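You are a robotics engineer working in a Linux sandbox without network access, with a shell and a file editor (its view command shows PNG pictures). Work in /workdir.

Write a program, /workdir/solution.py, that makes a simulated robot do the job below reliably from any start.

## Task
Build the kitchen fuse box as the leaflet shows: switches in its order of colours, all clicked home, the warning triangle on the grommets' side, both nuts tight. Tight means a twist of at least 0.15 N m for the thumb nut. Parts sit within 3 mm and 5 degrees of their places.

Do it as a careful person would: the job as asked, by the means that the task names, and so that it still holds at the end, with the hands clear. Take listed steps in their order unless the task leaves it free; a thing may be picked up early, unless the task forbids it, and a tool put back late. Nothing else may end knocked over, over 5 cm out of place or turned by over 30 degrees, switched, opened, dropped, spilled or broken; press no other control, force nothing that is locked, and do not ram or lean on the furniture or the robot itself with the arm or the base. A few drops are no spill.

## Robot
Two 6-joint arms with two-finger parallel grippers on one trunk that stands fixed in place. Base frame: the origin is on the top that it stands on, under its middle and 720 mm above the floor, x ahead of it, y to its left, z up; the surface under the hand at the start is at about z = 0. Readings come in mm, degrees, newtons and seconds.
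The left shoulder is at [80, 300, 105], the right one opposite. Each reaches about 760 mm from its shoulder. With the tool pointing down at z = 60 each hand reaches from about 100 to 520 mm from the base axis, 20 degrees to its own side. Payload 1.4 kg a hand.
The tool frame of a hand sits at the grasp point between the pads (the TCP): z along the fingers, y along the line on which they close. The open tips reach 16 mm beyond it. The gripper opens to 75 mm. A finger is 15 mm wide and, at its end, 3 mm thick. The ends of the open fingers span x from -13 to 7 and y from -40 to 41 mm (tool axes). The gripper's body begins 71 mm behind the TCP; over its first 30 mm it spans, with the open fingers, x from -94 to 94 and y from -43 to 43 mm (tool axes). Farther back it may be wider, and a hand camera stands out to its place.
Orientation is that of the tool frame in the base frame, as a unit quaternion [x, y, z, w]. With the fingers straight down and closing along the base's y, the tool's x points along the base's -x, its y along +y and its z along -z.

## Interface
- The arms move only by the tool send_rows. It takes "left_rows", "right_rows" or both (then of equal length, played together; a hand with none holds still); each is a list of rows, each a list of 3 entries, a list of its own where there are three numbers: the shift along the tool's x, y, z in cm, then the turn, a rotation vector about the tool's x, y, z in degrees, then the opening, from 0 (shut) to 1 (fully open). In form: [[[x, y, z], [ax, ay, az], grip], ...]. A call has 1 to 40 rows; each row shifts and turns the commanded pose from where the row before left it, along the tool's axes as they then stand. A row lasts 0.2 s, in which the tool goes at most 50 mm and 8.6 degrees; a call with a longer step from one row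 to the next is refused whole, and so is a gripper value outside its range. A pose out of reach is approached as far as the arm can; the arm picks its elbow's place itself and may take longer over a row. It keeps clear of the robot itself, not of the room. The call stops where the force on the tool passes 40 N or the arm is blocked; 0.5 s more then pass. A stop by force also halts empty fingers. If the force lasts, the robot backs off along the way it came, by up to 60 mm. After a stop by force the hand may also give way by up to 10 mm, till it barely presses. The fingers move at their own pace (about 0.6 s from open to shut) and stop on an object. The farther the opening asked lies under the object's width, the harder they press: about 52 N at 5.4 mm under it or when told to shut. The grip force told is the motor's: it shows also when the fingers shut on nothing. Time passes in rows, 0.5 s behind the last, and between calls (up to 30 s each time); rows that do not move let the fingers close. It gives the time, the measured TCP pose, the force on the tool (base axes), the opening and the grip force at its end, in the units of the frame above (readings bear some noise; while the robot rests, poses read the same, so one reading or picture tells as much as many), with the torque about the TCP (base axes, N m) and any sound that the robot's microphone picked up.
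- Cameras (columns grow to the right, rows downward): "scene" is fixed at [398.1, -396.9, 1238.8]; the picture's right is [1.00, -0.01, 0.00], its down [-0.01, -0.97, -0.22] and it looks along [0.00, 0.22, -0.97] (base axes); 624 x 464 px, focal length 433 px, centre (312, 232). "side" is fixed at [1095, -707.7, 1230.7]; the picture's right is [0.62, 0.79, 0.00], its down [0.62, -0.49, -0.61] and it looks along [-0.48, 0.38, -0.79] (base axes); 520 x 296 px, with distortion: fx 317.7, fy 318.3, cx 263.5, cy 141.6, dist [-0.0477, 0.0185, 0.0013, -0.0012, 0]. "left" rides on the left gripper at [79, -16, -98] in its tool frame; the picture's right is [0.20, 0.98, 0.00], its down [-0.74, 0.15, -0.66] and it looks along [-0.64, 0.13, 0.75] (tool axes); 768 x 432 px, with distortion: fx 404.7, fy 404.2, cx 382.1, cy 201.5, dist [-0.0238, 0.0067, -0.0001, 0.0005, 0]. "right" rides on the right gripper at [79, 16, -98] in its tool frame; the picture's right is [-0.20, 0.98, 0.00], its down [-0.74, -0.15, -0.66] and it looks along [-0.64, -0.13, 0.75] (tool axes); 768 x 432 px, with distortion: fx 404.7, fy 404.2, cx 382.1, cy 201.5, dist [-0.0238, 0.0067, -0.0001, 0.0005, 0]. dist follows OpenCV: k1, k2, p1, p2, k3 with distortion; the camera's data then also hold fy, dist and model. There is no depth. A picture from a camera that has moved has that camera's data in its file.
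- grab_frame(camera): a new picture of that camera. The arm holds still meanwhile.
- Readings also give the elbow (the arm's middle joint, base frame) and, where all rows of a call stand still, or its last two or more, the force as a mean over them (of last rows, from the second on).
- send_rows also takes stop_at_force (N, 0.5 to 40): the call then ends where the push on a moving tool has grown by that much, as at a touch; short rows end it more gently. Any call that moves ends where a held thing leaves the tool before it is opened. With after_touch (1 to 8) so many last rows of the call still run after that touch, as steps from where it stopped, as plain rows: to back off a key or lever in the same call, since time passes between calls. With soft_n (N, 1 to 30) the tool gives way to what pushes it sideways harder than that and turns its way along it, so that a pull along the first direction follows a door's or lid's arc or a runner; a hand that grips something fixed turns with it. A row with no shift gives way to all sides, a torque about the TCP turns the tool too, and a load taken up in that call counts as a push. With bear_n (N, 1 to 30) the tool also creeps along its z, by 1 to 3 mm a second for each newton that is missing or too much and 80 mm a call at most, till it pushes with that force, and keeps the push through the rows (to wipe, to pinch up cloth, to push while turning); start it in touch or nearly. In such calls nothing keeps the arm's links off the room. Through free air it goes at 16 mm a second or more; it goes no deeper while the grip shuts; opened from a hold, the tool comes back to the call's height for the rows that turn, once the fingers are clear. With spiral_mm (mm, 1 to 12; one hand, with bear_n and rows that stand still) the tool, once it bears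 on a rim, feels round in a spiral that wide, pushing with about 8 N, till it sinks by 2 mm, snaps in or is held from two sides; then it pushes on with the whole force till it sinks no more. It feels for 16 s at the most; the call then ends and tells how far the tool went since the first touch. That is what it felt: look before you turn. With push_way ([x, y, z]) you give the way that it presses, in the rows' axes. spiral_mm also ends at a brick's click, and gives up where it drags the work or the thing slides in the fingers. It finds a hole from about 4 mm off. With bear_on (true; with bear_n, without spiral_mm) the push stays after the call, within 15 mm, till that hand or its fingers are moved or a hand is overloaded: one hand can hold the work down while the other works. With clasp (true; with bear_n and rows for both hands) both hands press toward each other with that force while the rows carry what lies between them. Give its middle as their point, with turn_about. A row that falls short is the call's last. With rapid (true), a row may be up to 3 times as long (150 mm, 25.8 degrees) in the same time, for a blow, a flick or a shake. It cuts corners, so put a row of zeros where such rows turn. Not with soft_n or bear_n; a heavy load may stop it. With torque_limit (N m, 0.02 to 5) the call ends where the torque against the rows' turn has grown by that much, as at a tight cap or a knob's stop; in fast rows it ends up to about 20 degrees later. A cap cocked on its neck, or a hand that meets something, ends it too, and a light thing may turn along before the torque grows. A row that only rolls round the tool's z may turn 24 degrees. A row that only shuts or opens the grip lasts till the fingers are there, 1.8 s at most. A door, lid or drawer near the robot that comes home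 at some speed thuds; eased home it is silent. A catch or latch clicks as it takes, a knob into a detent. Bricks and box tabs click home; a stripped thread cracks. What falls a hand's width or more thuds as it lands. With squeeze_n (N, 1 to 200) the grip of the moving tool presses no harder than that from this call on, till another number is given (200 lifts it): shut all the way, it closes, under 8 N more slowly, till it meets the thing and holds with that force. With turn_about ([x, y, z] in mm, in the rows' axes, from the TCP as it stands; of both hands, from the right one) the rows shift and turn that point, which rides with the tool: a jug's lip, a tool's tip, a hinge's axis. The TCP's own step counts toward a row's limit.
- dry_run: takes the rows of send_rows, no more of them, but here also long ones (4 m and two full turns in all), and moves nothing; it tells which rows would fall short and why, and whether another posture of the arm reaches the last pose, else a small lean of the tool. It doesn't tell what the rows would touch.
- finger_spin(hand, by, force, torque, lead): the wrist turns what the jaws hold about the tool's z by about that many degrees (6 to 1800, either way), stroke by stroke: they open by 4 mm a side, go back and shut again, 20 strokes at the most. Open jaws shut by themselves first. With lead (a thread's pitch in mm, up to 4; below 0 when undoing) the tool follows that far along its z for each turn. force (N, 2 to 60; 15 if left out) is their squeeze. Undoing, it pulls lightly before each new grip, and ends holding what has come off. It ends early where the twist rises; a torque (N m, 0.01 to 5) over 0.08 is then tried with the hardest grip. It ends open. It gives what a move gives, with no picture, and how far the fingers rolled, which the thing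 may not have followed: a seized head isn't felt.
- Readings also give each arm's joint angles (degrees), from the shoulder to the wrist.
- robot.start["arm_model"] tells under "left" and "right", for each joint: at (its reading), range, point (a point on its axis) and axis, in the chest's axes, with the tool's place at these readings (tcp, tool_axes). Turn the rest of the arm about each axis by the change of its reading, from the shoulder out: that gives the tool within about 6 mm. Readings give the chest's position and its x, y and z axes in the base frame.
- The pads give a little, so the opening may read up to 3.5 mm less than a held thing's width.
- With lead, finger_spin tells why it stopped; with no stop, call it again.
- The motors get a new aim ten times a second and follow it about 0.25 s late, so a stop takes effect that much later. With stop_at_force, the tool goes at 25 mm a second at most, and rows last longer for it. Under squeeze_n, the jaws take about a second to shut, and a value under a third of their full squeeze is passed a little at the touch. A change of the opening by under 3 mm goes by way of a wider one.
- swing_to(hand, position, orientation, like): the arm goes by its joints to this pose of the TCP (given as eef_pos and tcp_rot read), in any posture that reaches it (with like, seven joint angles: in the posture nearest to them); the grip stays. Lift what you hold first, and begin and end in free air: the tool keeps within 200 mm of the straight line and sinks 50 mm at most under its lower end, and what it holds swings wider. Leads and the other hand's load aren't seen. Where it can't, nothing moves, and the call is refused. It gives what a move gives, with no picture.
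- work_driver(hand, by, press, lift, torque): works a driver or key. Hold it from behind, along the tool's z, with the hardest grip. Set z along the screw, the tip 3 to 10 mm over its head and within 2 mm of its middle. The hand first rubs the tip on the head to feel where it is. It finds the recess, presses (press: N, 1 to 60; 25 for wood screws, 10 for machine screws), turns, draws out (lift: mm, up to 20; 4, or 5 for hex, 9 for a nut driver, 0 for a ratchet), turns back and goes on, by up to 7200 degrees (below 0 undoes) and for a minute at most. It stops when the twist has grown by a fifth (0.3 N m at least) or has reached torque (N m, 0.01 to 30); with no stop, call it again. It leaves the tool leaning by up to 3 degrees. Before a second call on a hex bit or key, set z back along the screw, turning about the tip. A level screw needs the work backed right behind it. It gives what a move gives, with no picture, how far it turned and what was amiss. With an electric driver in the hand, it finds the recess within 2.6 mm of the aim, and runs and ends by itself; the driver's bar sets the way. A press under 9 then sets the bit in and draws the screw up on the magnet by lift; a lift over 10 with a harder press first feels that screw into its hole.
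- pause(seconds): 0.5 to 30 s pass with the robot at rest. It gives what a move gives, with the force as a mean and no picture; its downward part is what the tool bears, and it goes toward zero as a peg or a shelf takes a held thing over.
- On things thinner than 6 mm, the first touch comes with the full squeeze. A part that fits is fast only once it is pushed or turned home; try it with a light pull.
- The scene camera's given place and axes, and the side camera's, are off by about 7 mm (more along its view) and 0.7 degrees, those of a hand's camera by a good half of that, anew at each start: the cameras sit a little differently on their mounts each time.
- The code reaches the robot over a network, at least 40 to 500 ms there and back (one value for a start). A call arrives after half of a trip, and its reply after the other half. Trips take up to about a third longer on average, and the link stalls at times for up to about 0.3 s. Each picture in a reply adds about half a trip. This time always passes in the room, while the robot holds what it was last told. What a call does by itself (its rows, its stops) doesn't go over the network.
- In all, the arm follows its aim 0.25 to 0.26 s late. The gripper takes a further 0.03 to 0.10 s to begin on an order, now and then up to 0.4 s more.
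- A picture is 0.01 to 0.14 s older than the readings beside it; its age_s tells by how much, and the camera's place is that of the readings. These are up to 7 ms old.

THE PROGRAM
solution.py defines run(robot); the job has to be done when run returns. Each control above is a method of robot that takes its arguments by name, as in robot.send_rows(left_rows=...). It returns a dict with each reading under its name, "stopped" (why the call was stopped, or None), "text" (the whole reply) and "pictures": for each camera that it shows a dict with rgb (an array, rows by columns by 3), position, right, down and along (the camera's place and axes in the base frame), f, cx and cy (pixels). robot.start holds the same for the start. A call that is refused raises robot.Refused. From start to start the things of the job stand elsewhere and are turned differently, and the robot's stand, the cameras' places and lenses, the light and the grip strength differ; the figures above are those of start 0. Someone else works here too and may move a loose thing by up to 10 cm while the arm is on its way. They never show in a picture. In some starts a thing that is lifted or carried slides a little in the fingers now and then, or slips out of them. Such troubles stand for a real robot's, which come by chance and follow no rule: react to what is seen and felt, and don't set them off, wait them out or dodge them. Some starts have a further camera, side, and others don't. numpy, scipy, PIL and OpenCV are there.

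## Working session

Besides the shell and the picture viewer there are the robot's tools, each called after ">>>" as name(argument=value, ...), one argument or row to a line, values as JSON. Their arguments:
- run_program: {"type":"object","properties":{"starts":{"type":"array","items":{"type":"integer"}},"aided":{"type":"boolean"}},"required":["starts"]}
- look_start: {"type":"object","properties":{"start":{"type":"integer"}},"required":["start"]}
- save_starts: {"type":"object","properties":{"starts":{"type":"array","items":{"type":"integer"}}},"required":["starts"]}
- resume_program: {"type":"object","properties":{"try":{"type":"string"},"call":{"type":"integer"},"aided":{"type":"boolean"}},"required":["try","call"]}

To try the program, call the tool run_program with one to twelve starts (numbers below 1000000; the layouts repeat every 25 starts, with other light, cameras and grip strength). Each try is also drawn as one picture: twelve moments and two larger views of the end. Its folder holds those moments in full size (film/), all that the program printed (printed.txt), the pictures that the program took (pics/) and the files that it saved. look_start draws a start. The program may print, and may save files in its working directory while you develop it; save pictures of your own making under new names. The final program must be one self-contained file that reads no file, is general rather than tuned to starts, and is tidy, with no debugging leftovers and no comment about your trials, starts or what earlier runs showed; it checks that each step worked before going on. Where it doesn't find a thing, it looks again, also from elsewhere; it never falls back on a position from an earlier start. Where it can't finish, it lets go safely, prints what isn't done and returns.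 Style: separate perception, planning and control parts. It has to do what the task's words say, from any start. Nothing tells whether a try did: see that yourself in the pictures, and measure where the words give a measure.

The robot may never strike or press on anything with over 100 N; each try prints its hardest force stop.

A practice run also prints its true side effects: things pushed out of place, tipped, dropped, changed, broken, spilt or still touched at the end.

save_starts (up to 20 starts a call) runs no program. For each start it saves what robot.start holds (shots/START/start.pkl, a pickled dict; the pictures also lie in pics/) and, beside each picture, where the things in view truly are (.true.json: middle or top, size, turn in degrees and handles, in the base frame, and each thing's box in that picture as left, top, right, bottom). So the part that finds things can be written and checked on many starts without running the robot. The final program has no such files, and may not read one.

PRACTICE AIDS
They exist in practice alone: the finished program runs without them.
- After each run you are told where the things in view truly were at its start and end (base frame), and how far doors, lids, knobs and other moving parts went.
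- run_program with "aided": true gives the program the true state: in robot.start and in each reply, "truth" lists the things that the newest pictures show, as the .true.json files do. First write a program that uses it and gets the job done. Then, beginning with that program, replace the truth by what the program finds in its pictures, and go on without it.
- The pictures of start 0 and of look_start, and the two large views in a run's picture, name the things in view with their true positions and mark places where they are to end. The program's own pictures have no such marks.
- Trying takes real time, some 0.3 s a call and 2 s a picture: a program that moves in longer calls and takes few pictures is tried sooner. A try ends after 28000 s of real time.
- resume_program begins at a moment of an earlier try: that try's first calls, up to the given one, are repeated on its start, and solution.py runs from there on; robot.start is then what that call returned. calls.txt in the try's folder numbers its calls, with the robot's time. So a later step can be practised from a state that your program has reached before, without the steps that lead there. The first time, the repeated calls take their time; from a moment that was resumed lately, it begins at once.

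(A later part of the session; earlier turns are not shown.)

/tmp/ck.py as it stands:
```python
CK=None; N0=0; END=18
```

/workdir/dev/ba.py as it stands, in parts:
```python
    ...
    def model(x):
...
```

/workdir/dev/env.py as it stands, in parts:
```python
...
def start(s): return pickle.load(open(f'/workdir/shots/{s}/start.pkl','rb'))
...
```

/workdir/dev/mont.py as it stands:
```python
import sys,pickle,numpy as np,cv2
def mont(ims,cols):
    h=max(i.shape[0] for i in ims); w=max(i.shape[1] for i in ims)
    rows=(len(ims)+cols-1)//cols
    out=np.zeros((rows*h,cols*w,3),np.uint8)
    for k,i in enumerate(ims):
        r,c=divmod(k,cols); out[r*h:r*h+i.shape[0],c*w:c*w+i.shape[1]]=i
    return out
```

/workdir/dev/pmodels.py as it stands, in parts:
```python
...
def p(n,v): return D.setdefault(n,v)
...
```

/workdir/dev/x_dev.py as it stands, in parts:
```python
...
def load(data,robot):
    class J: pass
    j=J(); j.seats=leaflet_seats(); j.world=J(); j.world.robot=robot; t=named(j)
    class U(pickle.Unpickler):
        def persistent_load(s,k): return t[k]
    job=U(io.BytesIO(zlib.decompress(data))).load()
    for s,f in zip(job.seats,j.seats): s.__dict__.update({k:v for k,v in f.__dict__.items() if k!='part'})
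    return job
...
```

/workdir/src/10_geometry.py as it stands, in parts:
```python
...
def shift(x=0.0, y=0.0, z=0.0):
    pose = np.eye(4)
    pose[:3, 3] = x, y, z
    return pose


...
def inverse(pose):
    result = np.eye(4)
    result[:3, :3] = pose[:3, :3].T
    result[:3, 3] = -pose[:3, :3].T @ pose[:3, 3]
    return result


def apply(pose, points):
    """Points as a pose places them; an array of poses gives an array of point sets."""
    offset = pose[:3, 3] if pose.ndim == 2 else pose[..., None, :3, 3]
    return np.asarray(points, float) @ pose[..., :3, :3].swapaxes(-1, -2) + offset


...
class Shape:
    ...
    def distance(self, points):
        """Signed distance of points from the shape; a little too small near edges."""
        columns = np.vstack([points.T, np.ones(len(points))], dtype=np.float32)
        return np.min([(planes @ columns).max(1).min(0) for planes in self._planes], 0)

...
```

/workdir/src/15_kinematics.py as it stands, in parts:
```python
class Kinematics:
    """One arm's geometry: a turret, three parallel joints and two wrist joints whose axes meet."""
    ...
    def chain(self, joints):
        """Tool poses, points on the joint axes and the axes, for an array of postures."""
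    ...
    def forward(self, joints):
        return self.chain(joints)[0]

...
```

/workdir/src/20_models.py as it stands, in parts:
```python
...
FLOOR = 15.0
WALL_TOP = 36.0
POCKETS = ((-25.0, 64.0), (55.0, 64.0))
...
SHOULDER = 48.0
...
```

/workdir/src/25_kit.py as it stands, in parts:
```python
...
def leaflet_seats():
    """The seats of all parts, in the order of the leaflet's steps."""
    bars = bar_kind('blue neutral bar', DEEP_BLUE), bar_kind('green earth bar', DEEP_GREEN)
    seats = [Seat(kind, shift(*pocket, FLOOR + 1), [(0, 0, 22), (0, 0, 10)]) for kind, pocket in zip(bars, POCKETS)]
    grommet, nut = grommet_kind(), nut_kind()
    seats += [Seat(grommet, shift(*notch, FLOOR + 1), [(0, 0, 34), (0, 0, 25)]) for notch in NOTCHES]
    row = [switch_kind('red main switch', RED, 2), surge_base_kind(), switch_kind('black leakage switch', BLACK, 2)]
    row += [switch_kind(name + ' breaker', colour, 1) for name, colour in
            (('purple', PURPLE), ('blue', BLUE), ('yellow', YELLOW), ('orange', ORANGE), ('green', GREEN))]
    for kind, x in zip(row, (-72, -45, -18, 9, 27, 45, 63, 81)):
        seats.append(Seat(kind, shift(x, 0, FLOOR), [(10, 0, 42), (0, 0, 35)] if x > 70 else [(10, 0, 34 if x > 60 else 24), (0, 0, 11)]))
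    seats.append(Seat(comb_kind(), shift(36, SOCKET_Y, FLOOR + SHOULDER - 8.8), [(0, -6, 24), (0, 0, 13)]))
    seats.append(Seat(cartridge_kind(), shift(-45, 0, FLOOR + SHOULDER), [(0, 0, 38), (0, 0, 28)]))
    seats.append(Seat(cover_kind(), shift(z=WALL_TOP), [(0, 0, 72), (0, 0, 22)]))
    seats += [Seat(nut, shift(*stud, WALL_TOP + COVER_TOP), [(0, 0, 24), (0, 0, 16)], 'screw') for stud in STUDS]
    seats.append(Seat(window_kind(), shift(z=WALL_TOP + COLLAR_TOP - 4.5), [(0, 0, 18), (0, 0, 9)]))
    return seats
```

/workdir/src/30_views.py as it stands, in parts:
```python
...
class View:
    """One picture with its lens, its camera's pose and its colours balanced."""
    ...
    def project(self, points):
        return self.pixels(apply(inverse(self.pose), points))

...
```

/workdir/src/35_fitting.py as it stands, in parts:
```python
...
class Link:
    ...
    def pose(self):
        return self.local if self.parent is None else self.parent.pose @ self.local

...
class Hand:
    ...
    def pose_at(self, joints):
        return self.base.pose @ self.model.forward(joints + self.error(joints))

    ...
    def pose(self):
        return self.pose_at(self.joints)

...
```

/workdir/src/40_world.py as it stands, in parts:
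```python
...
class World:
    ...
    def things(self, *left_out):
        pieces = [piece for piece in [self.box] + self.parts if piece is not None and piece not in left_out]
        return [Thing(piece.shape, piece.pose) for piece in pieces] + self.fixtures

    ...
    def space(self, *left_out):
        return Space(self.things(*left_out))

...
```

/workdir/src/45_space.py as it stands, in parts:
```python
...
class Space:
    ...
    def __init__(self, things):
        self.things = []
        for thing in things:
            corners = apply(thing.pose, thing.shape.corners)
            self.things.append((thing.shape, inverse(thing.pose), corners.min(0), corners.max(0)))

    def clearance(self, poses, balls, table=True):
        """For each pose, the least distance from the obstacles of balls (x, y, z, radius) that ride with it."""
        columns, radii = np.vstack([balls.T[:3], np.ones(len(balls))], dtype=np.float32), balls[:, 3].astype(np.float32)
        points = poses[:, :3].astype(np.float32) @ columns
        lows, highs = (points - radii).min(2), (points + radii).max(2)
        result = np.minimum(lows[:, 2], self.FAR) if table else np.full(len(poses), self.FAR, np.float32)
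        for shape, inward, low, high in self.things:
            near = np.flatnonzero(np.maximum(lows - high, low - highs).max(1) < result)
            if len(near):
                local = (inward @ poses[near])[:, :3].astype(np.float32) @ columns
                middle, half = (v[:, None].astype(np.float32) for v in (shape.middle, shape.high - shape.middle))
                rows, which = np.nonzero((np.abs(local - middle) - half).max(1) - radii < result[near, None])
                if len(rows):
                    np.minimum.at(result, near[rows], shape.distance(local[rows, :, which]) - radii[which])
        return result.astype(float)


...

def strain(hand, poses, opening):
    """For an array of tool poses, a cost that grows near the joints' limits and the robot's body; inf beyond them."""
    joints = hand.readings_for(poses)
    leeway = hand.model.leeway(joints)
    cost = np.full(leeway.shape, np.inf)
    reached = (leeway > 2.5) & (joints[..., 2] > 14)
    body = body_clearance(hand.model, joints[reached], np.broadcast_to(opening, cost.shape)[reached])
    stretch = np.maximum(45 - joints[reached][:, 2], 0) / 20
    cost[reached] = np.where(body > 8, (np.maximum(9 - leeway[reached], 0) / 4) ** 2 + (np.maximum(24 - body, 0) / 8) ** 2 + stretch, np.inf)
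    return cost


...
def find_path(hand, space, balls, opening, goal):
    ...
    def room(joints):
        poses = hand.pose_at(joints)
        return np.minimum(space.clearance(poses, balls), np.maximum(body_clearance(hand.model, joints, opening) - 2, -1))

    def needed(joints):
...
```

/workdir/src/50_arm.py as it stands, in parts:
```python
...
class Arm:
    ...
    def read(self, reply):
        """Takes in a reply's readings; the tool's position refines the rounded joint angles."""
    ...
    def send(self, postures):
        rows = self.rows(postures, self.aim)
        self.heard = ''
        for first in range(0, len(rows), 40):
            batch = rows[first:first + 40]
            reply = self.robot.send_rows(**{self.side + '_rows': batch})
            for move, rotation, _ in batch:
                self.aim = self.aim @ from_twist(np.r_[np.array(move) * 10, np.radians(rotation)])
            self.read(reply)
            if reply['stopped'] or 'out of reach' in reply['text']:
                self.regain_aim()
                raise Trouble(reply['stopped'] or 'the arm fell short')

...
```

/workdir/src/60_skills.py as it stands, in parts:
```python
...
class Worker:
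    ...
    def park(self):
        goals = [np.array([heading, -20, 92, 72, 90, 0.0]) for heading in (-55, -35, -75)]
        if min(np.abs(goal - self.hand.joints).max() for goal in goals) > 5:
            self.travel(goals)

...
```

```bash
cd /workdir; cat dev/x_dev.py dev/x3.py dev/mk.sh dev/build.sh dev/env.py dev/replay.py dev/tp.py dev/show.py; ls runs; ls runs/017_start0
```

```text
# ---------------- development wrapper (not part of the final program) ----------------
import pickle, time, io, base64, zlib, traceback, sys
np.set_printoptions(precision=2,suppress=True,linewidth=200)
def fmt(t): return np.round(np.array(t)*[1,1,1,57.3,57.3,57.3],2)
class Rec:
    def __init__(s,r): s.r=r; s.start=r.start; s.Refused=r.Refused; s.log=[('start',{},r.start,None)]; s.n=0; s.t=0; s.truth=r.start.get('truth'); s.wall=0
    def __getattr__(s,n):
        f=getattr(s.r,n)
        def call(**k):
            t0=time.time()
            try: o=f(**k)
            except s.Refused as e: s.n+=1; s.log.append((n,k,'refused',s.n)); print('REFUSED',n,e); raise
            s.wall+=time.time()-t0; s.n+=1; s.t=o.get('t',s.t)
            s.log.append((n,k,{a:b for a,b in o.items() if a!='pictures'},s.n))
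            if n=='grab_frame': s.truth=o.get('truth')
            extra=[l for l in o['text'].split('\n') if not l.startswith(('t:','left_','right_','chest','truth'))]
            if n not in('send_rows','grab_frame','swing_to') or o.get('stopped') or o.get('heard') or 'out of reach' in o['text']: print(f'    [{s.n}] {n}',{a:b for a,b in k.items() if 'rows' not in a},o.get('stopped'),o.get('heard'),[e[:300] for e in extra[:4]])
            return o
        return call
    def save(s): pickle.dump(s.log,open('log.pkl','wb'))
G=globals(); D={}
def named(job):
    t={'robot':job.world.robot}
    for k,v in G.items():
        if isinstance(v,type) and v.__module__==Job.__module__: t['c'+k]=v
    for i,s in enumerate(job.seats): t['k'+s.kind.name]=s.kind; t['s'+s.kind.name]=s.kind.shape
    return t
def dump(job,name):
    ids={id(v):k for k,v in named(job).items()}
    class P(pickle.Pickler):
        def persistent_id(s,o): return ids.get(id(o))
        def reducer_override(s,o):
            if isinstance(o,(Shape,View)): return (object.__new__,(type(o),),{k:v for k,v in o.__dict__.items() if k not in('edges','skin','_planes','rgb')})
            if type(o).__module__==Job.__module__: return (object.__new__,(type(o),),o.__dict__)
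            return NotImplemented
    b=io.BytesIO(); P(b).dump(job); open(name,'wb').write(zlib.compress(b.getvalue()))
def load(data,robot):
    class J: pass
    j=J(); j.seats=leaflet_seats(); j.world=J(); j.world.robot=robot; t=named(j)
    class U(pickle.Unpickler):
        def persistent_load(s,k): return t[k]
    job=U(io.BytesIO(zlib.decompress(data))).load()
    for s,f in zip(job.seats,j.seats): s.__dict__.update({k:v for k,v in f.__dict__.items() if k!='part'})
    return job
def wrap(cls,name,before=None,after=None):
    f=getattr(cls,name)
    def g(s,*a,**k):
        if before: before(s,*a,**k)
        r=f(s,*a,**k)
        if after: after(s,r,*a,**k)
        return r
    setattr(cls,name,g)
def nm(p): return p.kind.name if p.kind else 'box' if p is D['job'].world.box else 'scenery'
def match(kind,name): return kind.name==name or (kind.name.endswith('breaker') and name.startswith(kind.name.split()[0]) and name.endswith('breaker'))
def vs_truth(p):
    ts=[t for t in (D['r'].truth or []) if p.kind and match(p.kind,t['name'])]
    if not ts: return ''
    t=min(ts,key=lambda t:np.linalg.norm(p.middle-t['centre'])); return f"est-true {(p.middle-t['centre']).round(1)} yaw {(yaw_of(p.pose)-t['yaw']+90)%180-90:.1f} tilt {t['tilt']}"
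def tag(): return f"[{D['r'].n} t={D['r'].t:.0f}]"
def state(w):
    tg=D.get('target'); rp=w.arm.reply
    off=fmt(to_twist(inverse(w.world.box.pose@shift(*tg[:3,3]))@w.load.pose@inverse(shift(*-tg[:3,3])@tg))) if w.load and tg is not None else ''
    return f"{tag()} off {off} F {rp[w.hand.side+'_contact_force']} w {w.hand.opening} {w.arm.heard}"
def wk(arm): return D['job'].workers[arm.hand]
def install():
    wrap(World,'refine',after=lambda s,r,v,p,*a,**k: r.size and (D.get('quiet') and r.good or print(f'    {tag()} fit',nm(p),r,fmt(r.twist),'' if r.good else 'BAD',vs_truth(p))))
    wrap(Worker,'take',lambda s,p,g,*a: (D.update(target=None,part=p),print(f'  {tag()} take {nm(p)} {p.middle.round()} {s.hand.side} slant {g.slant:.0f} width {g.width} at {g.pose[:3,3]}')),lambda s,r,p,g,*a: print(f'  {tag()} width {s.hand.opening}'))
    wrap(Worker,'insert',lambda s,seat,t: (D.update(target=t),print(f'  {tag()} insert')),lambda s,r,seat,t: print(f'  {tag()} SEATED',seat.kind.name,fmt(to_twist(inverse(t)@seat.part.local)) if seat.part else None,seat.part and seat.part.local[:3,3]))
    wrap(Worker,'set_down',lambda s,pl: print(f'  {tag()} set down at',pl[:3,3],pl[2,:3]))
    wrap(Arm,'settle',after=lambda s,r,*a: print(f'    settled {r:.2f}',state(wk(s))))
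    wrap(Arm,'push',after=lambda s,r,p,f,*a: print(f'    push {f}',state(wk(s))))
    wrap(Arm,'straight',after=lambda s,r,*a,**k: D.get('target') is not None and wk(s).load and print(f'    straight',state(wk(s))))
    wrap(Job,'fill',lambda s,seat,*a: (dump(s,f"ck_{s.seats.index(seat)}_{D['r'].n+D.get('n0',0)}.bin"),print(f"{tag()} === seat {s.seats.index(seat)} {seat.kind.name} wall {time.time()-D['t0']:.0f} robot {D['r'].wall:.0f}")))
def begin(robot,ck=None,n0=0):
    r=Rec(robot); D.update(r=r,t0=time.time(),n0=n0); install()
    D['job']=job=load(base64.b64decode(ck),r) if ck else Job(r)
    return job,r
def seed(job,r):
    w=job.world; box=planar(329.5,-179.7,-90)
    w.box=Piece(w.belief,base_shape(),box,spreads(3,.2,.1,1))
    w.fixtures+=[Thing(stand_shape(425,300),box@shift(-55,140,0)),Thing(holder_shape(),box@shift(-265,-62,0))]
    T=list(r.start['truth'])+[dict(name='cable grommet',centre=[178,-248,10],yaw=167,tilt=0,foot_top_z=[0,0])]
    v=View(r.start['pictures']['scene'])
    T+=[dict(name='thumb nut',centre=c,yaw=0,tilt=0) for c in v.on_level([(231,352),(233,383)],10)]
    for s in job.seats:
        t=next(t for t in T if match(s.kind,t['name'])); T=[u for u in T if u is not t]
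        w.add(s.kind,planar(*t['centre'][:2],t['yaw'])@s.kind.rests[0 if t['tilt']<45 else 1],8 if 'nut' in s.kind.name else 3,3)
    for h,targets in zip(w.hands,([w.parts[8],w.parts[4],w.parts[6],w.parts[12],w.parts[8]],[w.box,w.box,w.parts[14],w.parts[15],w.box])):
        k=job.workers[h]; used=[]
        v=w.look(h,r.start['pictures'][h.side]); w.refine(v,w.box)
        for p in targets:
            v=k.look_at(p,300,used=used); used.append(v.pose[:3,3])
            for o in sorted(w.parts,key=lambda o:-o.shape.radius/np.linalg.norm(o.middle-v.pose[:3,3])):
                if np.linalg.norm(o.middle-v.pose[:3,3])<420: w.refine(v,o)
        print(h.offset.value,h.base.local[:3,3]); k.park()
def run(robot):
    job,r=begin(robot,CK,N0)
    try:
        if not CK: D['quiet']=1; seed(job,r); D['quiet']=0
        for s in job.seats[:END]:
            for _ in range(2):
                try:
                    if not s.part: job.fill(s)
                except Trouble as e:
                    print('TROUBLE',e)
                    if 'not where' not in str(e): raise
                    p=D['part']; t=min((t for t in r.truth if match(p.kind,t['name'])),key=lambda t:np.linalg.norm(p.middle-t['centre']))
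                    p.local=planar(*t['centre'][:2],t['yaw'])@s.kind.rests[0 if t['tilt']<45 else 1]; job.world.belief.reset(p,on_table(p.local,2,2))
        dump(job,f"ck_{END}_{r.n+N0}.bin")
    except Exception: traceback.print_exc(file=sys.stdout)
    finally: r.save()
#!/bin/bash
# mk.sh xfile END [checkpoint.bin]
cd /workdir
if [ -n "$3" ]; then N0=$(basename $3 .bin | awk -F_ '{print $NF}'); echo "CK='$(base64 -w0 $3)'; N0=$N0; END=$2" > /tmp/ck.py; echo "resume at call $N0"; else echo "CK=None; N0=0; END=$2" > /tmp/ck.py; fi
dev/build.sh dev/x_dev.py /tmp/ck.py $1
#!/bin/bash
# build.sh [extra files...] : concatenates the modules (and experiment files) into solution.py
cd /workdir; cat src/[0-9]*.py "$@" > solution.py; python3 -c "import ast;ast.parse(open('solution.py').read())" && wc -l solution.py
import sys,pickle,json,time,glob,os
sys.path.insert(0,'/workdir/dev')
for _f in sorted(glob.glob('/workdir/src/[0-9]*.py')): exec(compile(open(_f).read(),_f,'exec'))
from mont import mont
np.set_printoptions(precision=2,suppress=True,linewidth=200)
_s=open('/workdir/dev/core.py').read(); exec(_s[_s.index('def toview'):])
def start(s): return pickle.load(open(f'/workdir/shots/{s}/start.pkl','rb'))
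def truth(s): return json.load(open(f'/workdir/shots/{s}/pics/000_scene.true.json'))['things']
"""replay.py: offline replay of a run's replies.  R=Replay(dir); run(R)"""
import pickle,json,glob,cv2,numpy as np
class Done(BaseException): pass
class Replay:
    class Refused(Exception): pass
    def __init__(s,d,stop=None):
        s.d=d; s.log=pickle.load(open(d+'/log.pkl','rb')); s.start=s.log[0][2]; s.i=0; s.stop=stop or len(s.log)
        s.pics=sorted(f for f in glob.glob(d+'/pics/*.png') if not f.split('/')[-1].startswith('000'))
        s.pics.sort(key=lambda f:int(f.split('/')[-1].split('_')[0]))
        n=sum(l[0]=='grab_frame' for l in s.log); s.pics=s.pics[len(s.pics)-n:]
    def __getattr__(s,n):
        def call(**k):
            s.i+=1
            if s.i>=s.stop: raise Done()
            m,a,o,_=s.log[s.i]; assert m==n,(s.i,m,n)
            if o=='refused': raise s.Refused()
            o=dict(o)
            if n=='grab_frame':
                f=s.pics[sum(l[0]=='grab_frame' for l in s.log[:s.i])]; c=k['camera']; assert c in f,(f,c)
                o['pictures']={c:dict(s.lens(c),rgb=cv2.imread(f)[:,:,::-1])}
            return o
        return call
    def lens(s,c):
        p=s.start.get('pictures',{}).get(c)
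        return p or pickle.load(open(s.d+'/lens.pkl','rb'))[c]
exec(open('/workdir/dev/env.py').read())
def truth_pose(kind,t):
    rest=kind.rests[0 if t['tilt']<45 else 1]
    return planar(t['centre'][0],t['centre'][1],t['yaw'],t['foot_top_z'][0]+(3 if 'comb' in kind.name and t['tilt']<45 else 0))@rest
def match(kind,name): return kind.name==name or (kind.name.endswith('breaker') and name.startswith(kind.name.split()[0]) and name.endswith('breaker'))
def fixtures(hands):
    out=[rod(np.array([0,0,0.]),np.array([0,0,900.]),16),rod(np.array([0,0,0.]),np.array([0,0,45.]),45)]
    for h in hands: out+=[Thing(Shape([block(both(36),both(100),(0,20),BLACK),cylinder((0,0),26,(20,120),BLACK)]),shift(*h.model.base))]
    return out
if __name__=='__main__':
  seats0=leaflet_seats()
  t0=time.time(); print({s.kind.name:len(s.kind.grasps) for s in seats0},time.time()-t0)
  B=pickle.load(open('/workdir/dev/boxes.pkl','rb'))
  for s in map(int,sys.argv[1:]):
    st=start(s); b=Belief(); hands=[Hand(b,st,k) for k in('left','right')]; box=B[s].copy(); box=planar(box[0,3]+3,box[1,3],-90)
    fix=fixtures(hands)+[Thing(base_shape(),box),Thing(stand_shape(425,300),box@shift(-55,150,0))]
    if s!=5: fix.append(Thing(holder_shape(),box@shift(-265,-62,0)))
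    loose=[]; tr=list(truth(s))
    for seat in seats0:
        t=next((t for t in tr if match(seat.kind,t['name'])),None)
        if t: tr.remove(t); loose.append(Thing(seat.kind.shape,truth_pose(seat.kind,t)))
        else: loose.append(Thing(seat.kind.shape,planar(200,420*np.sign(box[1,3])+30*len(loose)-480,0,-1e-3)))
    line=[]; t0=time.time()
    for seat,p in zip(seats0,loose):
        nut='nut' in seat.kind.name
        out=''; 
        for leg in range(4):
            others=fix+[o for o in loose if o is not p and not(o.pose[2,3]==-1e-3)]
            sp=Space(others); tf=Transfer(hands,sp,box,seat); m=tf.first_move(p.pose)
            if m is None: out+='FAIL' + ('(seat)' if not np.isfinite(tf.at_seat).any() else '')+str(p.pose[:2,3].round()); break
            h=m.hand; g=m.grasp; out+=f'{"DRAG"*(m.way=="drag")}{h.side[0]}{g.slant:.0f}/{g.width:.0f}:{m.cost:.0f} '
            tgt=box@m.target if (m.way=='seat') else m.target
            h.joints=np.array([0,-5,75,72,90,0.])
            if find_path(h,Space(others+[p]),hand_hull((g.opening(7)),6),(g.opening(7)),h.readings_for(p.pose@g.pose@g.back)) is None: out+='NOPATH1 '
            h.joints=h.readings_for(LIFT@p.pose@g.pose)
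            balls=np.vstack([hand_hull(g.width,6),np.pad(apply(inverse(g.pose),seat.kind.shape.skin),((0,0),(0,1)))])
            goal=leaned(h,(box@seat.entry[0]@m.target if (m.way=='seat') else LIFT@tgt)@g.pose,15)
            if m.way=='drag': pass
            elif goal is None: out+='NOENTRY '
            elif find_path(h,sp,balls,g.width,goal) is None: out+='NOPATH2 '
            p.pose=tgt
            if (m.way=='seat'): break
        p.pose=box@seat.pose
        line.append(seat.kind.name.split()[0][:3]+seat.kind.name.split()[-1][:2]+' '+out)
    print(s,box[:2,3],f'{time.time()-t0:.0f}s','| '.join(line),flush=True)
import sys,glob,cv2,os
sys.path.insert(0,os.path.dirname(__file__))
from mont import mont
# show.py out cols scale files...
out,cols,sc=sys.argv[1],int(sys.argv[2]),float(sys.argv[3])
ims=[]
for f in sys.argv[4:]:
    im=cv2.imread(f)
    if 'left' in f or 'right' in f: im=im[::-1,::-1].copy()
    im=cv2.resize(im,None,fx=sc,fy=sc,interpolation=cv2.INTER_CUBIC if sc>1 else cv2.INTER_AREA)
    cv2.putText(im,os.path.basename(f)[:-4],(5,18),0,0.6,(0,255,255),2); ims.append(im)
cv2.imwrite(out,mont(ims,cols))
003_start0
004_start0
005_start0
006_start0
007_start0
008_start0
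009_start0
010_start0
011_start0
012_start0
013_start0
014_start0
015_start0
016_start0
017_start0
calls.txt
ck_0_36.bin
ck_10_383.bin
ck_11_411.bin
ck_12_435.bin
ck_1_60.bin
ck_1_85.bin
ck_2_111.bin
ck_3_138.bin
ck_4_165.bin
ck_5_203.bin
ck_6_246.bin
ck_7_283.bin
ck_8_311.bin
ck_9_337.bin
film
film.png
log.pkl
pics
printed.txt
solution.py
```

```bash
cd /workdir; grep -n "=== seat 4" runs/017_start0/printed.txt; sed -n '/=== seat 4/,/=== seat 6/p' runs/017_start0/printed.txt | cut -c1-190 | head -120; tail -25 runs/017_start0/printed.txt | cut -c1-400
```

```text
123:[165 t=342] === seat 4 red main switch wall 255 robot 229
[165 t=342] === seat 4 red main switch wall 255 robot 229
  [167 t=352] take red main switch [593. 159.  40.] left slant 33 width 45 at [-6.26  0.   72.64]
    [170 t=358] fit red main switch edges 0.54 of 339, colours 0.85 [-3.27  1.66 -0.72  0.22  0.06  0.63]  est-true [ 1.7  0.3 -1.2] yaw 0.4 tilt 0
    [173 t=363] fit red main switch edges 0.65 of 279, colours 0.88 [-1.77 -0.19 -0.49 -0.1   0.09  0.08]  est-true [ 0.5 -0.1 -1.3] yaw 0.5 tilt 0
    settled 0.64 [174 t=365] off  F [-3.9, 0.5, -1.3] w 58.0 
    settled 1.61 [179 t=374] off  F [0.3, -0.5, -0.3] w 58.0 
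  [180 t=376] width 44.7
  [180 t=376] insert
    straight [181 t=378] off [-270.02  256.14  -13.68   -0.32    2.16  109.14] F [-2.0, 1.7, -3.0] w 44.7 
    [184 t=389] fit box edges 0.75 of 172, colours 0.93 [-0.64 -0.21  1.18 -0.24 -0.38 -0.26]  
    [184 t=389] fit red main switch edges 0.69 of 240, colours 0.88 [-2.   -0.07 -0.21 -0.19  0.21 -0.21]  est-true [-1.8 -1.5 -1.3] yaw -0.1 tilt 3
    straight [185 t=392] off [-1.95 -4.36  9.08 -0.85  0.58 -0.16] F [-0.8, -1.5, -0.1] w 44.7 
    [186 t=392] fit box edges 0.58 of 179, colours 0.85 [-0.1   1.03  0.09  0.12 -0.1   0.04]  
    [186 t=392] fit red main switch edges 0.67 of 240, colours 0.87 [-0.02 -0.03 -0.   -0.04 -0.04 -0.01]  est-true [-2.1  0.3 -1.4] yaw 0.1 tilt 1
    settled 2.87 [196 t=408] off [-1.44 -1.2   8.84  0.    0.65 -0.18] F [0.2, -1.7, -0.4] w 44.7 
    [197] send_rows {} None snap ["left joints allow a turn about the tool's z of: [90.0, -150.0]", 'heard: snap']
    straight [197 t=411] off [-1.25 -1.49  3.14 -0.41  0.24  0.06] F [-1.1, 0.3, 1.1] w 44.7 snap
    [203 t=421] fit box edges 0.63 of 365, colours 0.92 [ 1.8   0.89  0.02  0.12 -0.06 -0.22]  
    [203 t=421] fit red main switch edges 0.63 of 328, colours 0.89 [ 1.7   1.43  0.05 -0.18 -0.   -0.16]  est-true [-1.8 -1.5 -1. ] yaw 0.2 tilt 0
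  [203 t=421] SEATED red main switch [ 0.12  0.07  3.49 -0.59  0.27 -0.06] [-71.88   0.07  18.49]
[203 t=421] === seat 5 surge protector base wall 317 robot 285
  [203 t=421] take surge protector base [452. 233.  28.] left slant 0 width 45.4 at [ 2.5 -0.  65.5]
    [206 t=429] fit surge protector base edges 0.70 of 260, colours 0.94 [ 1.79  5.75 -0.24  0.29  0.01  0.85]  est-true [-0.8 -1.3 -0.5] yaw -0.4 tilt 0
    [209 t=433] fit surge protector base edges 0.71 of 224, colours 0.92 [ 1.36  0.75 -0.25 -0.03  0.43  0.21]  est-true [-2.6 -0.8 -0.6] yaw -0.2 tilt 0
    settled 0.30 [210 t=435] off  F [-2.0, 0.4, -1.0] w 58.6 
    settled 0.70 [211 t=438] off  F [3.5, -0.9, 1.1] w 58.6 
  [212 t=440] width 43.7
  [212 t=440] set down at [140.   0.   0.] [0. 0. 1.]
    [216 t=451] fit surge protector base edges 0.68 of 203, colours 0.92 [1.53 0.03 0.13 0.14 0.25 0.04]  est-true [-2.6  4.7  0.5] yaw 0.0 tilt 1
    settled 0.67 [216 t=451] off  F [0.7, 0.1, -0.7] w 43.7 
    push 3 [218 t=456] off  F [0.2, -1.4, 3.8] w 43.7 
  [224 t=472] take surge protector base [140.   3.  28.] right slant 0 width 45.4 at [ 2.5  0.  65.5]
    [227 t=479] fit box edges 0.61 of 152, colours 0.94 [ 0.47 -0.1   0.68  0.13 -0.16  0.03]  
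    [227 t=479] fit surge protector base edges 0.72 of 263, colours 0.87 [ 1.82 -7.04 -0.89 -0.2  -0.22 -0.16]  est-true [-2.4 -1.7 -0.6] yaw -0.1 tilt 0
    [230 t=486] fit box edges 0.59 of 190, colours 0.93 [-0.64 -0.3  -0.48 -0.06  0.09  0.04]  
    [230 t=486] fit surge protector base edges 0.77 of 224, colours 0.94 [-0.02  0.44 -0.28  0.09 -0.25  0.23]  est-true [-2.6 -1.4 -0.7] yaw 0.1 tilt 0
    settled 0.60 [230 t=486] off  F [0.8, 0.4, 0.7] w 58.1 
    settled 0.36 [231 t=489] off  F [1.2, -0.6, 0.3] w 58.1 
  [232 t=491] width 44.2
  [232 t=491] insert
    straight [233 t=493] off [-133.61 -185.6    -6.7     0.34   -0.25   89.81] F [-0.5, -1.3, -1.7] w 44.2 
    [236 t=501] fit box edges 0.54 of 258, colours 0.85 [-0.86 -0.17 -0.11 -0.02  0.07  0.21]  
    [236 t=501] fit surge protector base edges 0.77 of 176, colours 0.94 [-0.02  0.05 -0.15  0.22  0.24  0.24]  est-true [-1.7 -0.5 -1. ] yaw 0.1 tilt 1
    straight [237 t=504] off [ 0.16 -0.83 10.3  -0.3  -0.15 -0.18] F [0.7, -0.2, -1.3] w 44.2 
    [238 t=504] fit box edges 0.52 of 270, colours 0.86 [-0.16  0.04  0.01  0.02  0.01  0.08]  
    [238 t=504] fit surge protector base edges 0.73 of 86, colours 0.96 [ 0.04 -0.03 -0.06  0.03 -0.12  0.09]  est-true [-2.  -1.1 -0.5] yaw 0.1 tilt 1
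    settled 0.78 [239 t=506] off [ 0.22 -0.39 11.6   0.03 -0.22 -0.2 ] F [1.6, -0.1, 0.4] w 44.2 
    [240] send_rows {} None snap ["right joints allow a turn about the tool's z of: [0.0, -240.0]", 'heard: snap']
    straight [240 t=509] off [ 0.96  0.87  3.45  0.1  -0.07 -0.11] F [0.5, 1.8, 2.8] w 44.2 snap
    [246 t=518] fit box edges 0.56 of 248, colours 0.95 [ 0.24  0.33  0.3   0.07 -0.04 -0.02]  
    [246 t=518] fit surge protector base edges 0.62 of 233, colours 0.94 [-0.16 -0.24  0.03  0.06 -0.26 -0.22]  est-true [-2.3 -1.  -0.9] yaw 0.1 tilt 0
  [246 t=518] SEATED surge protector base [ 0.32  0.11  3.79  0.24 -0.41 -0.14] [-44.68   0.11  18.79]
[246 t=518] === seat 6 black leakage switch wall 390 robot 352
  File "solution.py", line 2115, in run
    if not s.part: job.fill(s)
                   ~~~~~~~~^^^
  File "solution.py", line 2060, in g
    r=f(s,*a,**k)
  File "solution.py", line 2007, in fill
    worker.take(part, move.grasp)
    ~~~~~~~~~~~^^^^^^^^^^^^^^^^^^
  File "solution.py", line 2060, in g
    r=f(s,*a,**k)
  File "solution.py", line 1905, in take
    self.check_loose(self.look_at(part, 220, leaned(self.hand, part.pose @ grasp.pose @ grasp.back)), part)
                     ~~~~~~~~~~~~^^^^^^^^^^^^^^^^^^^^^^^^^^^^^^^^^^^^^^^^^^^^^^^^^^^^^^^^^^^^^^^^^^^
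  File "solution.py", line 1888, in look_at
    self.travel(viewpoints(self.hand, self.world.things(), points, distance, self.hand.joints if near is None else near, used))
    ~~~~~~~~~~~^^^^^^^^^^^^^^^^^^^^^^^^^^^^^^^^^^^^^^^^^^^^^^^^^^^^^^^^^^^^^^^^^^^^^^^^^^^^^^^^^^^^^^^^^^^^^^^^^^^^^^^^^^^^^^^^
  File "solution.py", line 1874, in travel
    self.arm.follow(path)
    ~~~~~~~~~~~~~~~^^^^^^
  File "solution.py", line 1797, in follow
    self.send([first] + aims + [aims[-1]] * 3 + [path[-1] + self.lead(path[-1])])
    ~~~~~~~~~^^^^^^^^^^^^^^^^^^^^^^^^^^^^^^^^^^^^^^^^^^^^^^^^^^^^^^^^^^^^^^^^^^^^
  File "solution.py", line 1776, in send
    raise Trouble(reply['stopped'] or 'the arm fell short')
<run_path>.Trouble: the arm fell short
```

View /workdir/runs/017_start0/film.png

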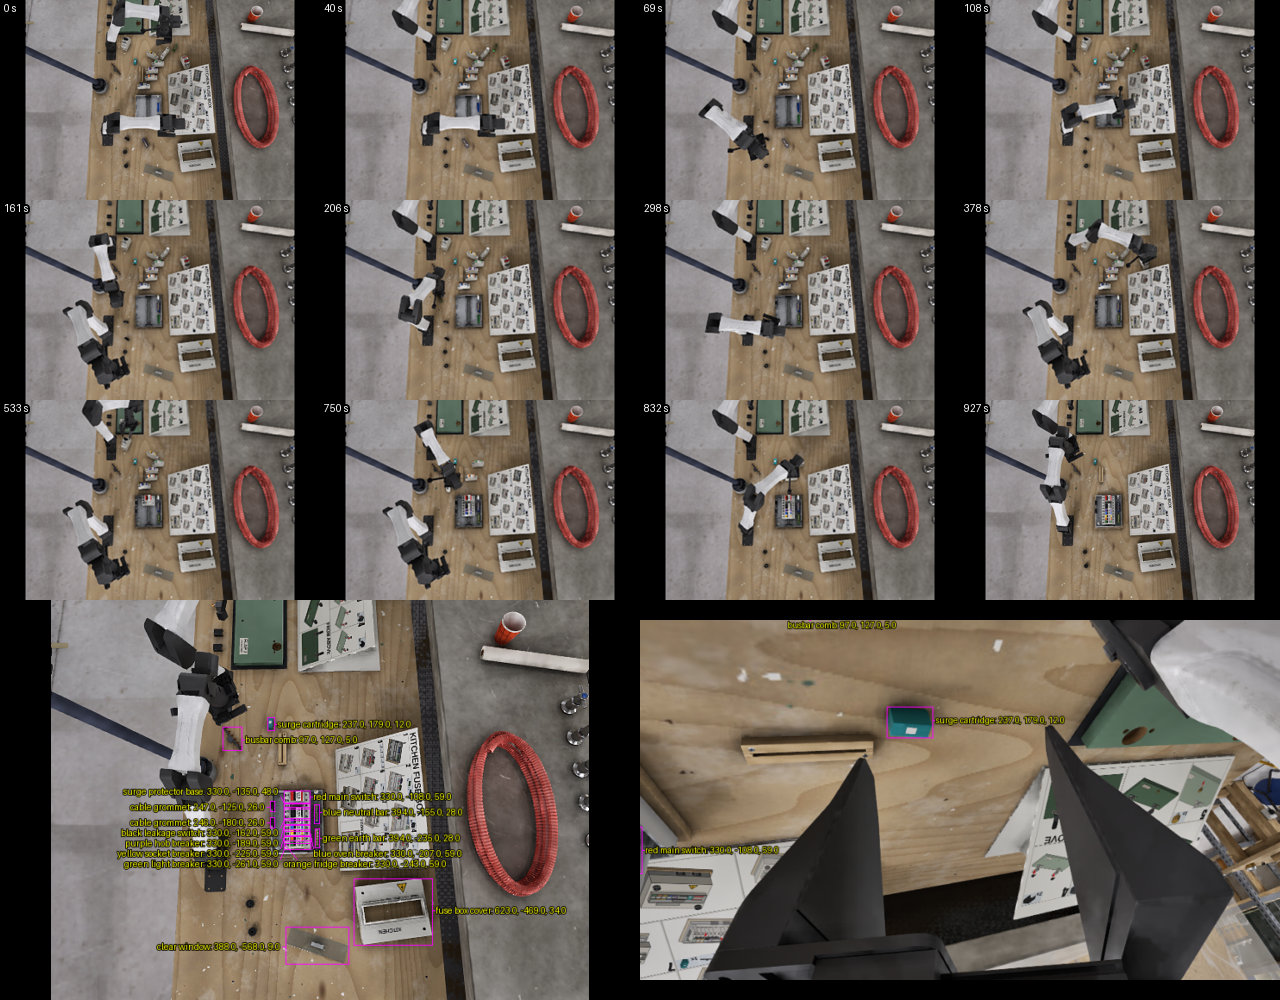

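```bash
cd /workdir; export OMP_NUM_THREADS=1 OPENBLAS_NUM_THREADS=1; cat dev/core.py; cat > /tmp/a.py <<'E'
exec(open('/workdir/dev/env.py').read())
ims=[]
for s in (0,1,2,3):
    st=start(s)
    for cam in ('side','scene'):
        if cam not in st['pictures']: continue
        v=View(st['pictures'][cam]); im=np.ascontiguousarray(st['pictures'][cam]['rgb'][:,:,::-1]); k=3
        im=cv2.resize(im,None,fx=k,fy=k,interpolation=cv2.INTER_CUBIC)
        for side in('left','right'):
            m=Kinematics(st,side); tool,p,a=m.chain(m.home)
            if s==0 and cam=='side': print(side,m.home,'\n',p,m.limits.T); print('parked',m.chain(np.array([-55, -20, 92, 72, 90, 0.0]))[1],m.forward(np.array([-55, -20, 92, 72, 90, 0.0]))[:3,3])
            for i,j in ((1,2),(2,3)):
                for t in np.linspace(0,1,5):
                    c=p[i]+t*(p[j]-p[i]); px=v.project(c[None])[0]*k+1; r=40*v.focal[0]/((c-v.pose[:3,3])@v.pose[:3,2])*k
                    cv2.circle(im,tuple(int(x) for x in px),int(r),(0,255,0),1)
        if s==0: ims.append(im)
a=ims[0][100:800,300:1300]; b=ims[1][100:1300,300:1300]
cv2.imwrite('/workdir/view/a.png',np.vstack([a,b[400:]]))
E
python3 /tmp/a.py; grep -n "leant" runs/017_start0/printed.txt | cut -c1-700
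```

```text
import sys,pickle,json,time,glob,os
sys.path.insert(0,'/workdir/dev')
for _f in ['00_head','10_geometry']: exec(compile(open(f'/workdir/src/{_f}.py').read(),_f,'exec'))
exec(open('/workdir/dev/pmodels.py').read())
exec(compile(open('/workdir/src/30_views.py').read(),'30_views','exec'))
from mont import mont
np.set_printoptions(precision=2,suppress=True,linewidth=200)
def toview(f):
    c=f['true']
    return View(dict(position=c.c,right=c.R[0],down=c.R[1],along=c.R[2],f=c.K[0,0],fy=c.K[1,1],cx=c.K[0,2],cy=c.K[1,2],dist=c.d,rgb=f['rgb']))
def overlay(view,thing,others,n=400,pad=10,flip=True,o=None):
    o=o or Outline(view,thing,others,3)
    if not len(o): return np.zeros((n,n,3),np.uint8)
    lo,hi=o.pixels.min(0)-pad,o.pixels.max(0)+pad; s=n/(hi-lo).max(); c=(lo+hi)/2
    s=-s if flip else s
    M=np.array([[s,0,n/2-s*c[0]],[0,s,n/2-s*c[1]]])
    im=np.clip(cv2.warpAffine(view.rgb,M,(n,n),flags=cv2.INTER_CUBIC),0,255).astype(np.uint8)[:,:,::-1].copy()
    w,t=o.match(np.zeros(len(o)),1.2)
    for q,nn,tt,ww in zip((o.pixels-c)*s+n/2,o.normals,t/o.weight,o.weight):
        d=np.array([nn[1],-nn[0]])*1.5
        cv2.line(im,tuple(((q-d)*16).astype(int)),tuple(((q+d)*16).astype(int)),(0,255,0) if tt>0.4 else (255,0,255),1,cv2.LINE_AA,4)
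    return im
left [ 0.69 24.78 76.12 79.14 88.87  1.19] 
 [[ 60.1 299.9  64.1]
 [ 80.1 299.6 105. ]
 [190.8 298.3 344.7]
 [442.7 295.2 357.3]
 [482.1 294.8 283.2]
 [442.6 294.6 248. ]] [[-148.  -88.    2.  -88.    2. -118.]
 [ 173.  118.  175.   88.  178.  118.]]
parked [[ 60.1  299.9   64.1 ]
 [ 71.62 316.25 105.  ]
 [ 19.81 242.34 353.12]
 [142.87 417.98 485.9 ]
 [186.1  479.83 449.17]
 [179.64 470.65 397.46]] [203.38 504.48 265.59]
right [ 0.64 25.35 73.99 80.86 88.86  0.9 ] 
 [[  60.1 -300.1   64.1]
 [  80.1 -299.9  105. ]
 [ 193.1 -298.6  343.6]
 [ 444.6 -295.8  363. ]
 [ 483.8 -295.4  288.9]
 [ 444.2 -295.1  253.7]] [[-148.  -88.    2.  -88.    2. -118.]
 [ 173.  118.  175.   88.  178.  118.]]
parked [[  60.1  -300.1    64.1 ]
 [  71.55 -316.5   105.  ]
 [  19.79 -242.48  353.08]
 [ 142.82 -418.2   485.82]
 [ 186.03 -479.98  449.18]
 [ 179.66 -470.82  397.38]] [ 203.4  -504.73  265.54]
317:    [436] send_rows {} None None ['right hand out of reach, approached as far as the arm can: row 25 (row 25: the arm would meet the other arm; short by 10.0 mm and 1.0 degrees)', "right joints allow a turn about the tool's z of: [60.0, 0.0]", 'the right forearm leant on something, up to 6 N']
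```

View /workdir/view/a.png

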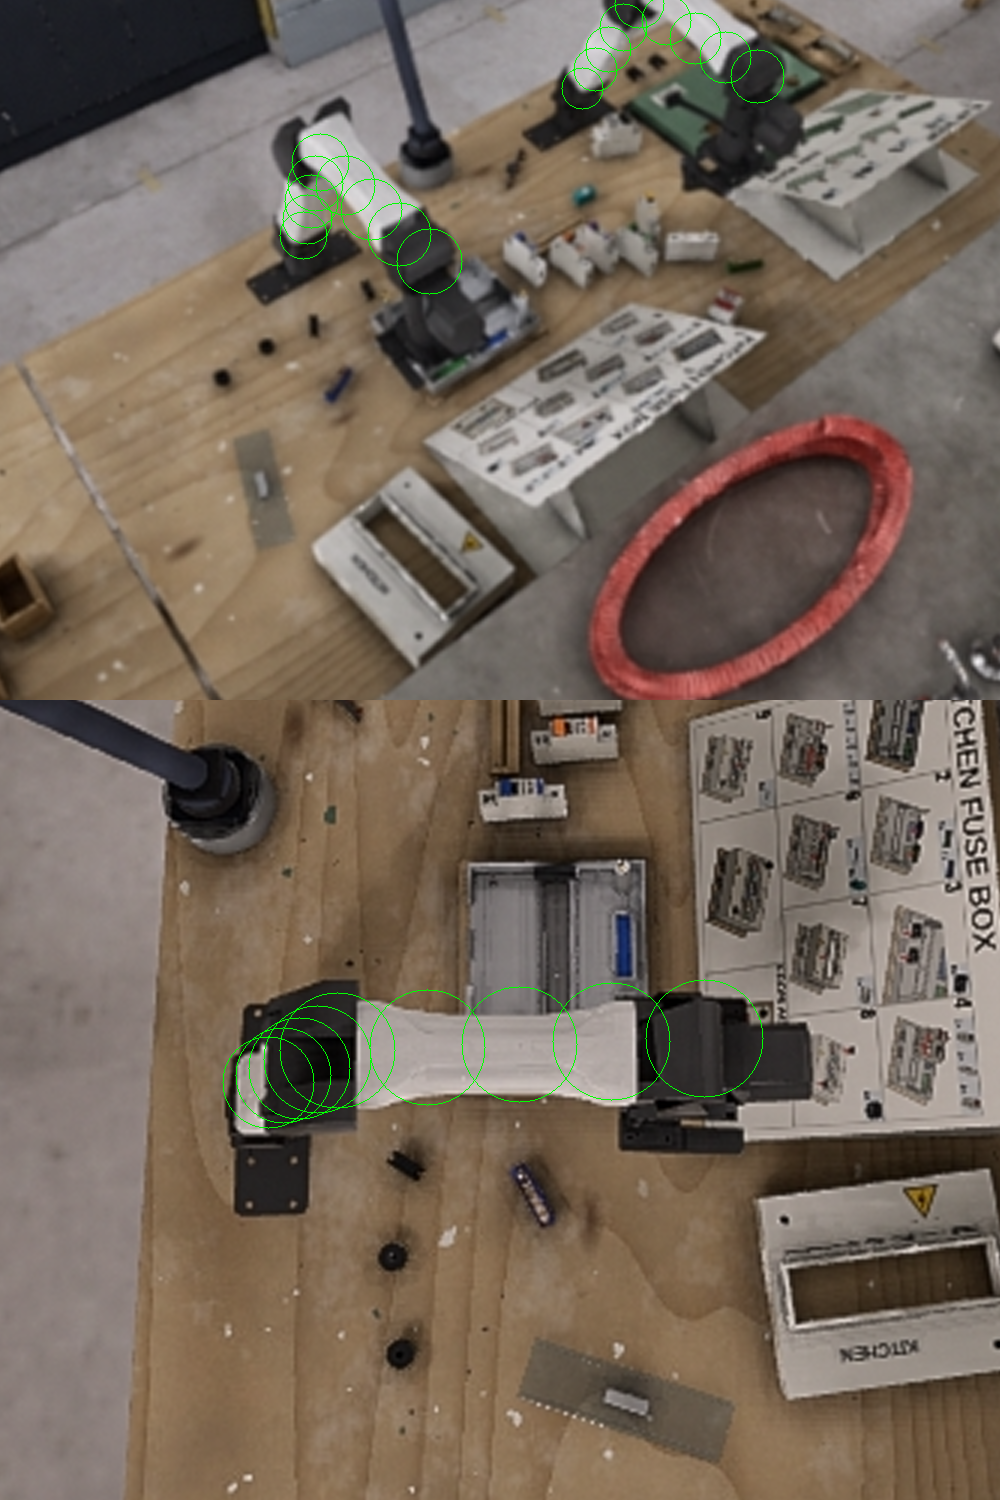

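```bash
cd /workdir; export OMP_NUM_THREADS=1 OPENBLAS_NUM_THREADS=1; python3 - <<'E'
import re
def sub(f,a,b,n=1):
    s=open(f).read(); assert a in s,(f,a); open(f,'w').write(s.replace(a,b) if n==0 else s.replace(a,b,n))
sub('src/20_models.py','WALL_TOP = 36.0','RAIL = 18.6\nWALL_TOP = 36.0')
sub('src/25_kit.py','shift(x, 0, FLOOR), [(10, 0, 42), (0, 0, 35)] if x > 70 else [(10, 0, 34 if x > 60 else 24), (0, 0, 11)]','shift(x, 0, RAIL), [(10, 0, 39), (0, 0, 32)] if x > 70 else [(10, 0, 31 if x > 60 else 21), (0, 0, 9)]')
sub('src/25_kit.py','FLOOR + SHOULDER','RAIL + SHOULDER',0)
s=open('src/45_space.py').read()
a=s.index('    def clearance(self'); b=s.index('def strain(')
s=s[:a]+'''    def room(self, centres, radii, table=True):
        """For each set of balls, with centres given as sets by 3 by balls, the least distance from the obstacles."""
        centres, radii = centres.astype(np.float32), radii.astype(np.float32)
        lows, highs = (centres - radii).min(2), (centres + radii).max(2)
        result = np.minimum(lows[:, 2], self.FAR) if table else np.full(len(centres), self.FAR, np.float32)
        for shape, inward, low, high in self.things:
            near = np.flatnonzero(np.maximum(lows - high, low - highs).max(1) < result)
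            if len(near):
                local = inward[:3, :3] @ centres[near] + inward[:3, 3:]
                middle, half = (v[:, None].astype(np.float32) for v in (shape.middle, shape.high - shape.middle))
                rows, which = np.nonzero((np.abs(local - middle) - half).max(1) - radii < result[near, None])
                if len(rows):
                    np.minimum.at(result, near[rows], shape.distance(local[rows, :, which]) - radii[which])
        return result.astype(float)

    def clearance(self, poses, balls, table=True):
        """For each pose, the least distance from the obstacles of balls (x, y, z, radius) that ride with it."""
        columns = np.vstack([balls.T[:3], np.ones(len(balls))], dtype=np.float32)
        return self.room(poses[:, :3].astype(np.float32) @ columns, balls[:, 3], table)


PARKED = np.array([-55, -20, 92, 72, 90, 0.0])
LINK_RADII = np.array([42, 42, 52, 48, 42, 42, 42, 45.0])


def link_centres(points):
    """Centres of balls that cover the upper arm and the forearm, from the points on the joints' axes."""
    return np.stack([points[..., joint, :] + share * (points[..., joint + 1, :] - points[..., joint, :])
                     for joint, shares in ((1, (0.5, 0.75, 1)), (2, (0.2, 0.4, 0.6, 0.8, 1))) for share in shares], -2)


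def from_rod(centres, start, end):
    along = (end - start)[..., None, :]
    share = np.clip(((centres - start[..., None, :]) * along).sum(-1) / (along ** 2).sum(-1), 0, 1)
    return np.linalg.norm(centres - start[..., None, :] - share[..., None] * along, axis=-1)


def body_clearance(model, joints, opening):
    """For an array of postures, about how far the arm is from its own body, the mast and the other arm when parked."""
    tool, points, _ = model.chain(joints)
    # A ball is x, y, z, radius and the share of the opening by which it moves along y.
    pairs = [(1, 10, 6, 12, 0.5), (-10, 2, -44, 26, 0.5), (-8, 43, -55, 30, 0), (-66, 40, -64, 34, 0)]
    balls = np.array([(x, side * y, z, radius, side * share) for x, y, z, radius, share in pairs for side in (-1, 1)]
                     + [(-37, 0, -123, 38, 0), (81, 17 if model.side == 'right' else -17, -110, 27, 0)])
    centres = apply(tool, balls[:, :3]) + (np.reshape(opening, (-1, 1)) * balls[:, 4])[..., None] * tool[:, None, :3, 1]
    plates = [np.linalg.norm(np.maximum(np.abs(centres - model.base * [1, side, 1] + [3, 0, 0]) - [32, 104, 54], 0), axis=-1) for side in (1, -1)]
    own = plates + [from_rod(centres, np.array([0, 0, -50.0]), np.array([0, 0, 45.0])) - 45,
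                    np.linalg.norm(centres - points[:, 1:2], axis=-1) - 40, from_rod(centres, points[:, 1], points[:, 2]) - 28]
    centres, radii = np.concatenate([centres, points[:, 4:], link_centres(points)], 1), np.r_[balls[:, 3], 45, 45, LINK_RADII]
    other = model.chain(PARKED)[1] * [1, -1, 1]
    foreign = [np.linalg.norm(centres[..., :2], axis=-1) - 20] + [from_rod(centres, *other[i:i + 2]) - 60 for i in (1, 2)]
    return np.minimum((np.min(own, 0) - balls[:, 3]).min(1), (np.min(foreign, 0) - radii).min(1))


'''+s[b:]
s=s.replace("self.things.append((thing.shape, inverse(thing.pose), corners","self.things.append((thing.shape, inverse(thing.pose).astype(np.float32), corners")
s=s.replace('''        poses = hand.pose_at(joints)
        return np.minimum(space.clearance(poses, balls), np.maximum(body_clearance(hand.model, joints, opening) - 2, -1))
''','''        links = link_centres(hand.model.chain(joints)[1]).swapaxes(1, 2)
        return np.min([space.clearance(hand.pose_at(joints), balls), space.room(links, LINK_RADII),
                       np.maximum(body_clearance(hand.model, joints, opening) - 2, -1)], 0)
''')
open('src/45_space.py','w').write(s)
sub('src/60_skills.py',"goals = [np.array([heading, -20, 92, 72, 90, 0.0]) for heading in (-55, -35, -75)]","goals = [PARKED + [more, 0, 0, 0, 0, 0] for more in (0, 15, -15)]")
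sub('src/50_arm.py',"if reply['stopped'] or 'out of reach' in reply['text']:","if reply['stopped'] or 'out of reach' in reply['text']:")
E
cat > /tmp/a.py <<'E'
exec(open('/workdir/dev/env.py').read())
L=pickle.load(open('/workdir/runs/017_start0/log.pkl','rb'))
for n,k,o,i in L[-4:]: print(i,n,o['right_joint angles'],o['left_joint angles'],o['right_eef_pos'])
m=Kinematics(start(0),'right')
print(body_clearance(m,np.array([L[-1][2]['right_joint angles']])[:,m.USED],75))
for j1 in range(60,100,4): print(j1,body_clearance(m,np.array([[j1,25,75,80,90,0.]]),75))
E
python3 /tmp/a.py; time python3 dev/tp.py 0
```

```text
434 swing_to [13.0, -12.2, 0.0, 107.7, 76.2, 90.7, -89.6] [-54.8, -19.6, 0.0, 91.6, 72.0, 91.0, 0.4] [311.9, -288.9, 162.4]
{'blue neutral bar': 204, 'green earth bar': 204, 'cable grommet': 172, 'red main switch': 306, 'surge protector base': 168, 'black leakage switch': 306, 'purple breaker': 326, 'blue breaker': 326, 'yellow breaker': 326, 'orange breaker': 326, 'green breaker': 326, 'busbar comb': 274, 'surge cartridge': 276, 'fuse box cover': 154, 'thumb nut': 198, 'clear window': 70} 5.3185155391693115
0 [ 324.75 -192.94] 42s bluba r0/14:1 | greba l11/14:8 r0/14:1 | cabgr r11/13:3 | cabgr r22/13:1 | redsw l33/45:1 | surba l0/45:8 r11/45:1 | blasw l22/45:10 r0/45:0 | purbr r22/45:1 | blubr r11/45:1 | yelbr r33/45:2 | orabr r11/45:1 | grebr r33/45:2 | busco l102/20:14 r58/20:3 | surca l33/38:6 | fusco r45/54:2 | thunu r0/24:1 | thunu r0/24:1 | clewi r0/10:1 Traceback (most recent call last):
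  File "/tmp/a.py", line 3, in <module>
    for n,k,o,i in L[-4:]: print(i,n,o['right_joint angles'],o['left_joint angles'],o['right_eef_pos'])
                                     ~^^^^^^^^^^^^^^^^^^^^^^
KeyError: 'right_joint angles'

real	0m50.130s
user	0m47.908s
sys	0m0.866s
```

```bash
cd /workdir; tail -5 runs/017_start0/calls.txt | cut -c1-200; head -3 runs/017_start0/calls.txt | cut -c1-200; dev/mk.sh dev/x3.py 18 runs/017_start0/ck_12_435.bin
```

```text
433 916.0 s send_rows
434 917.0 s swing_to
435 917.1 s grab_frame
436 926.3 s send_rows
437 927.2 s swing_to
1 1.6 s swing_to
2 2.4 s swing_to
3 7.1 s send_rows
resume at call 435
2143 solution.py
```

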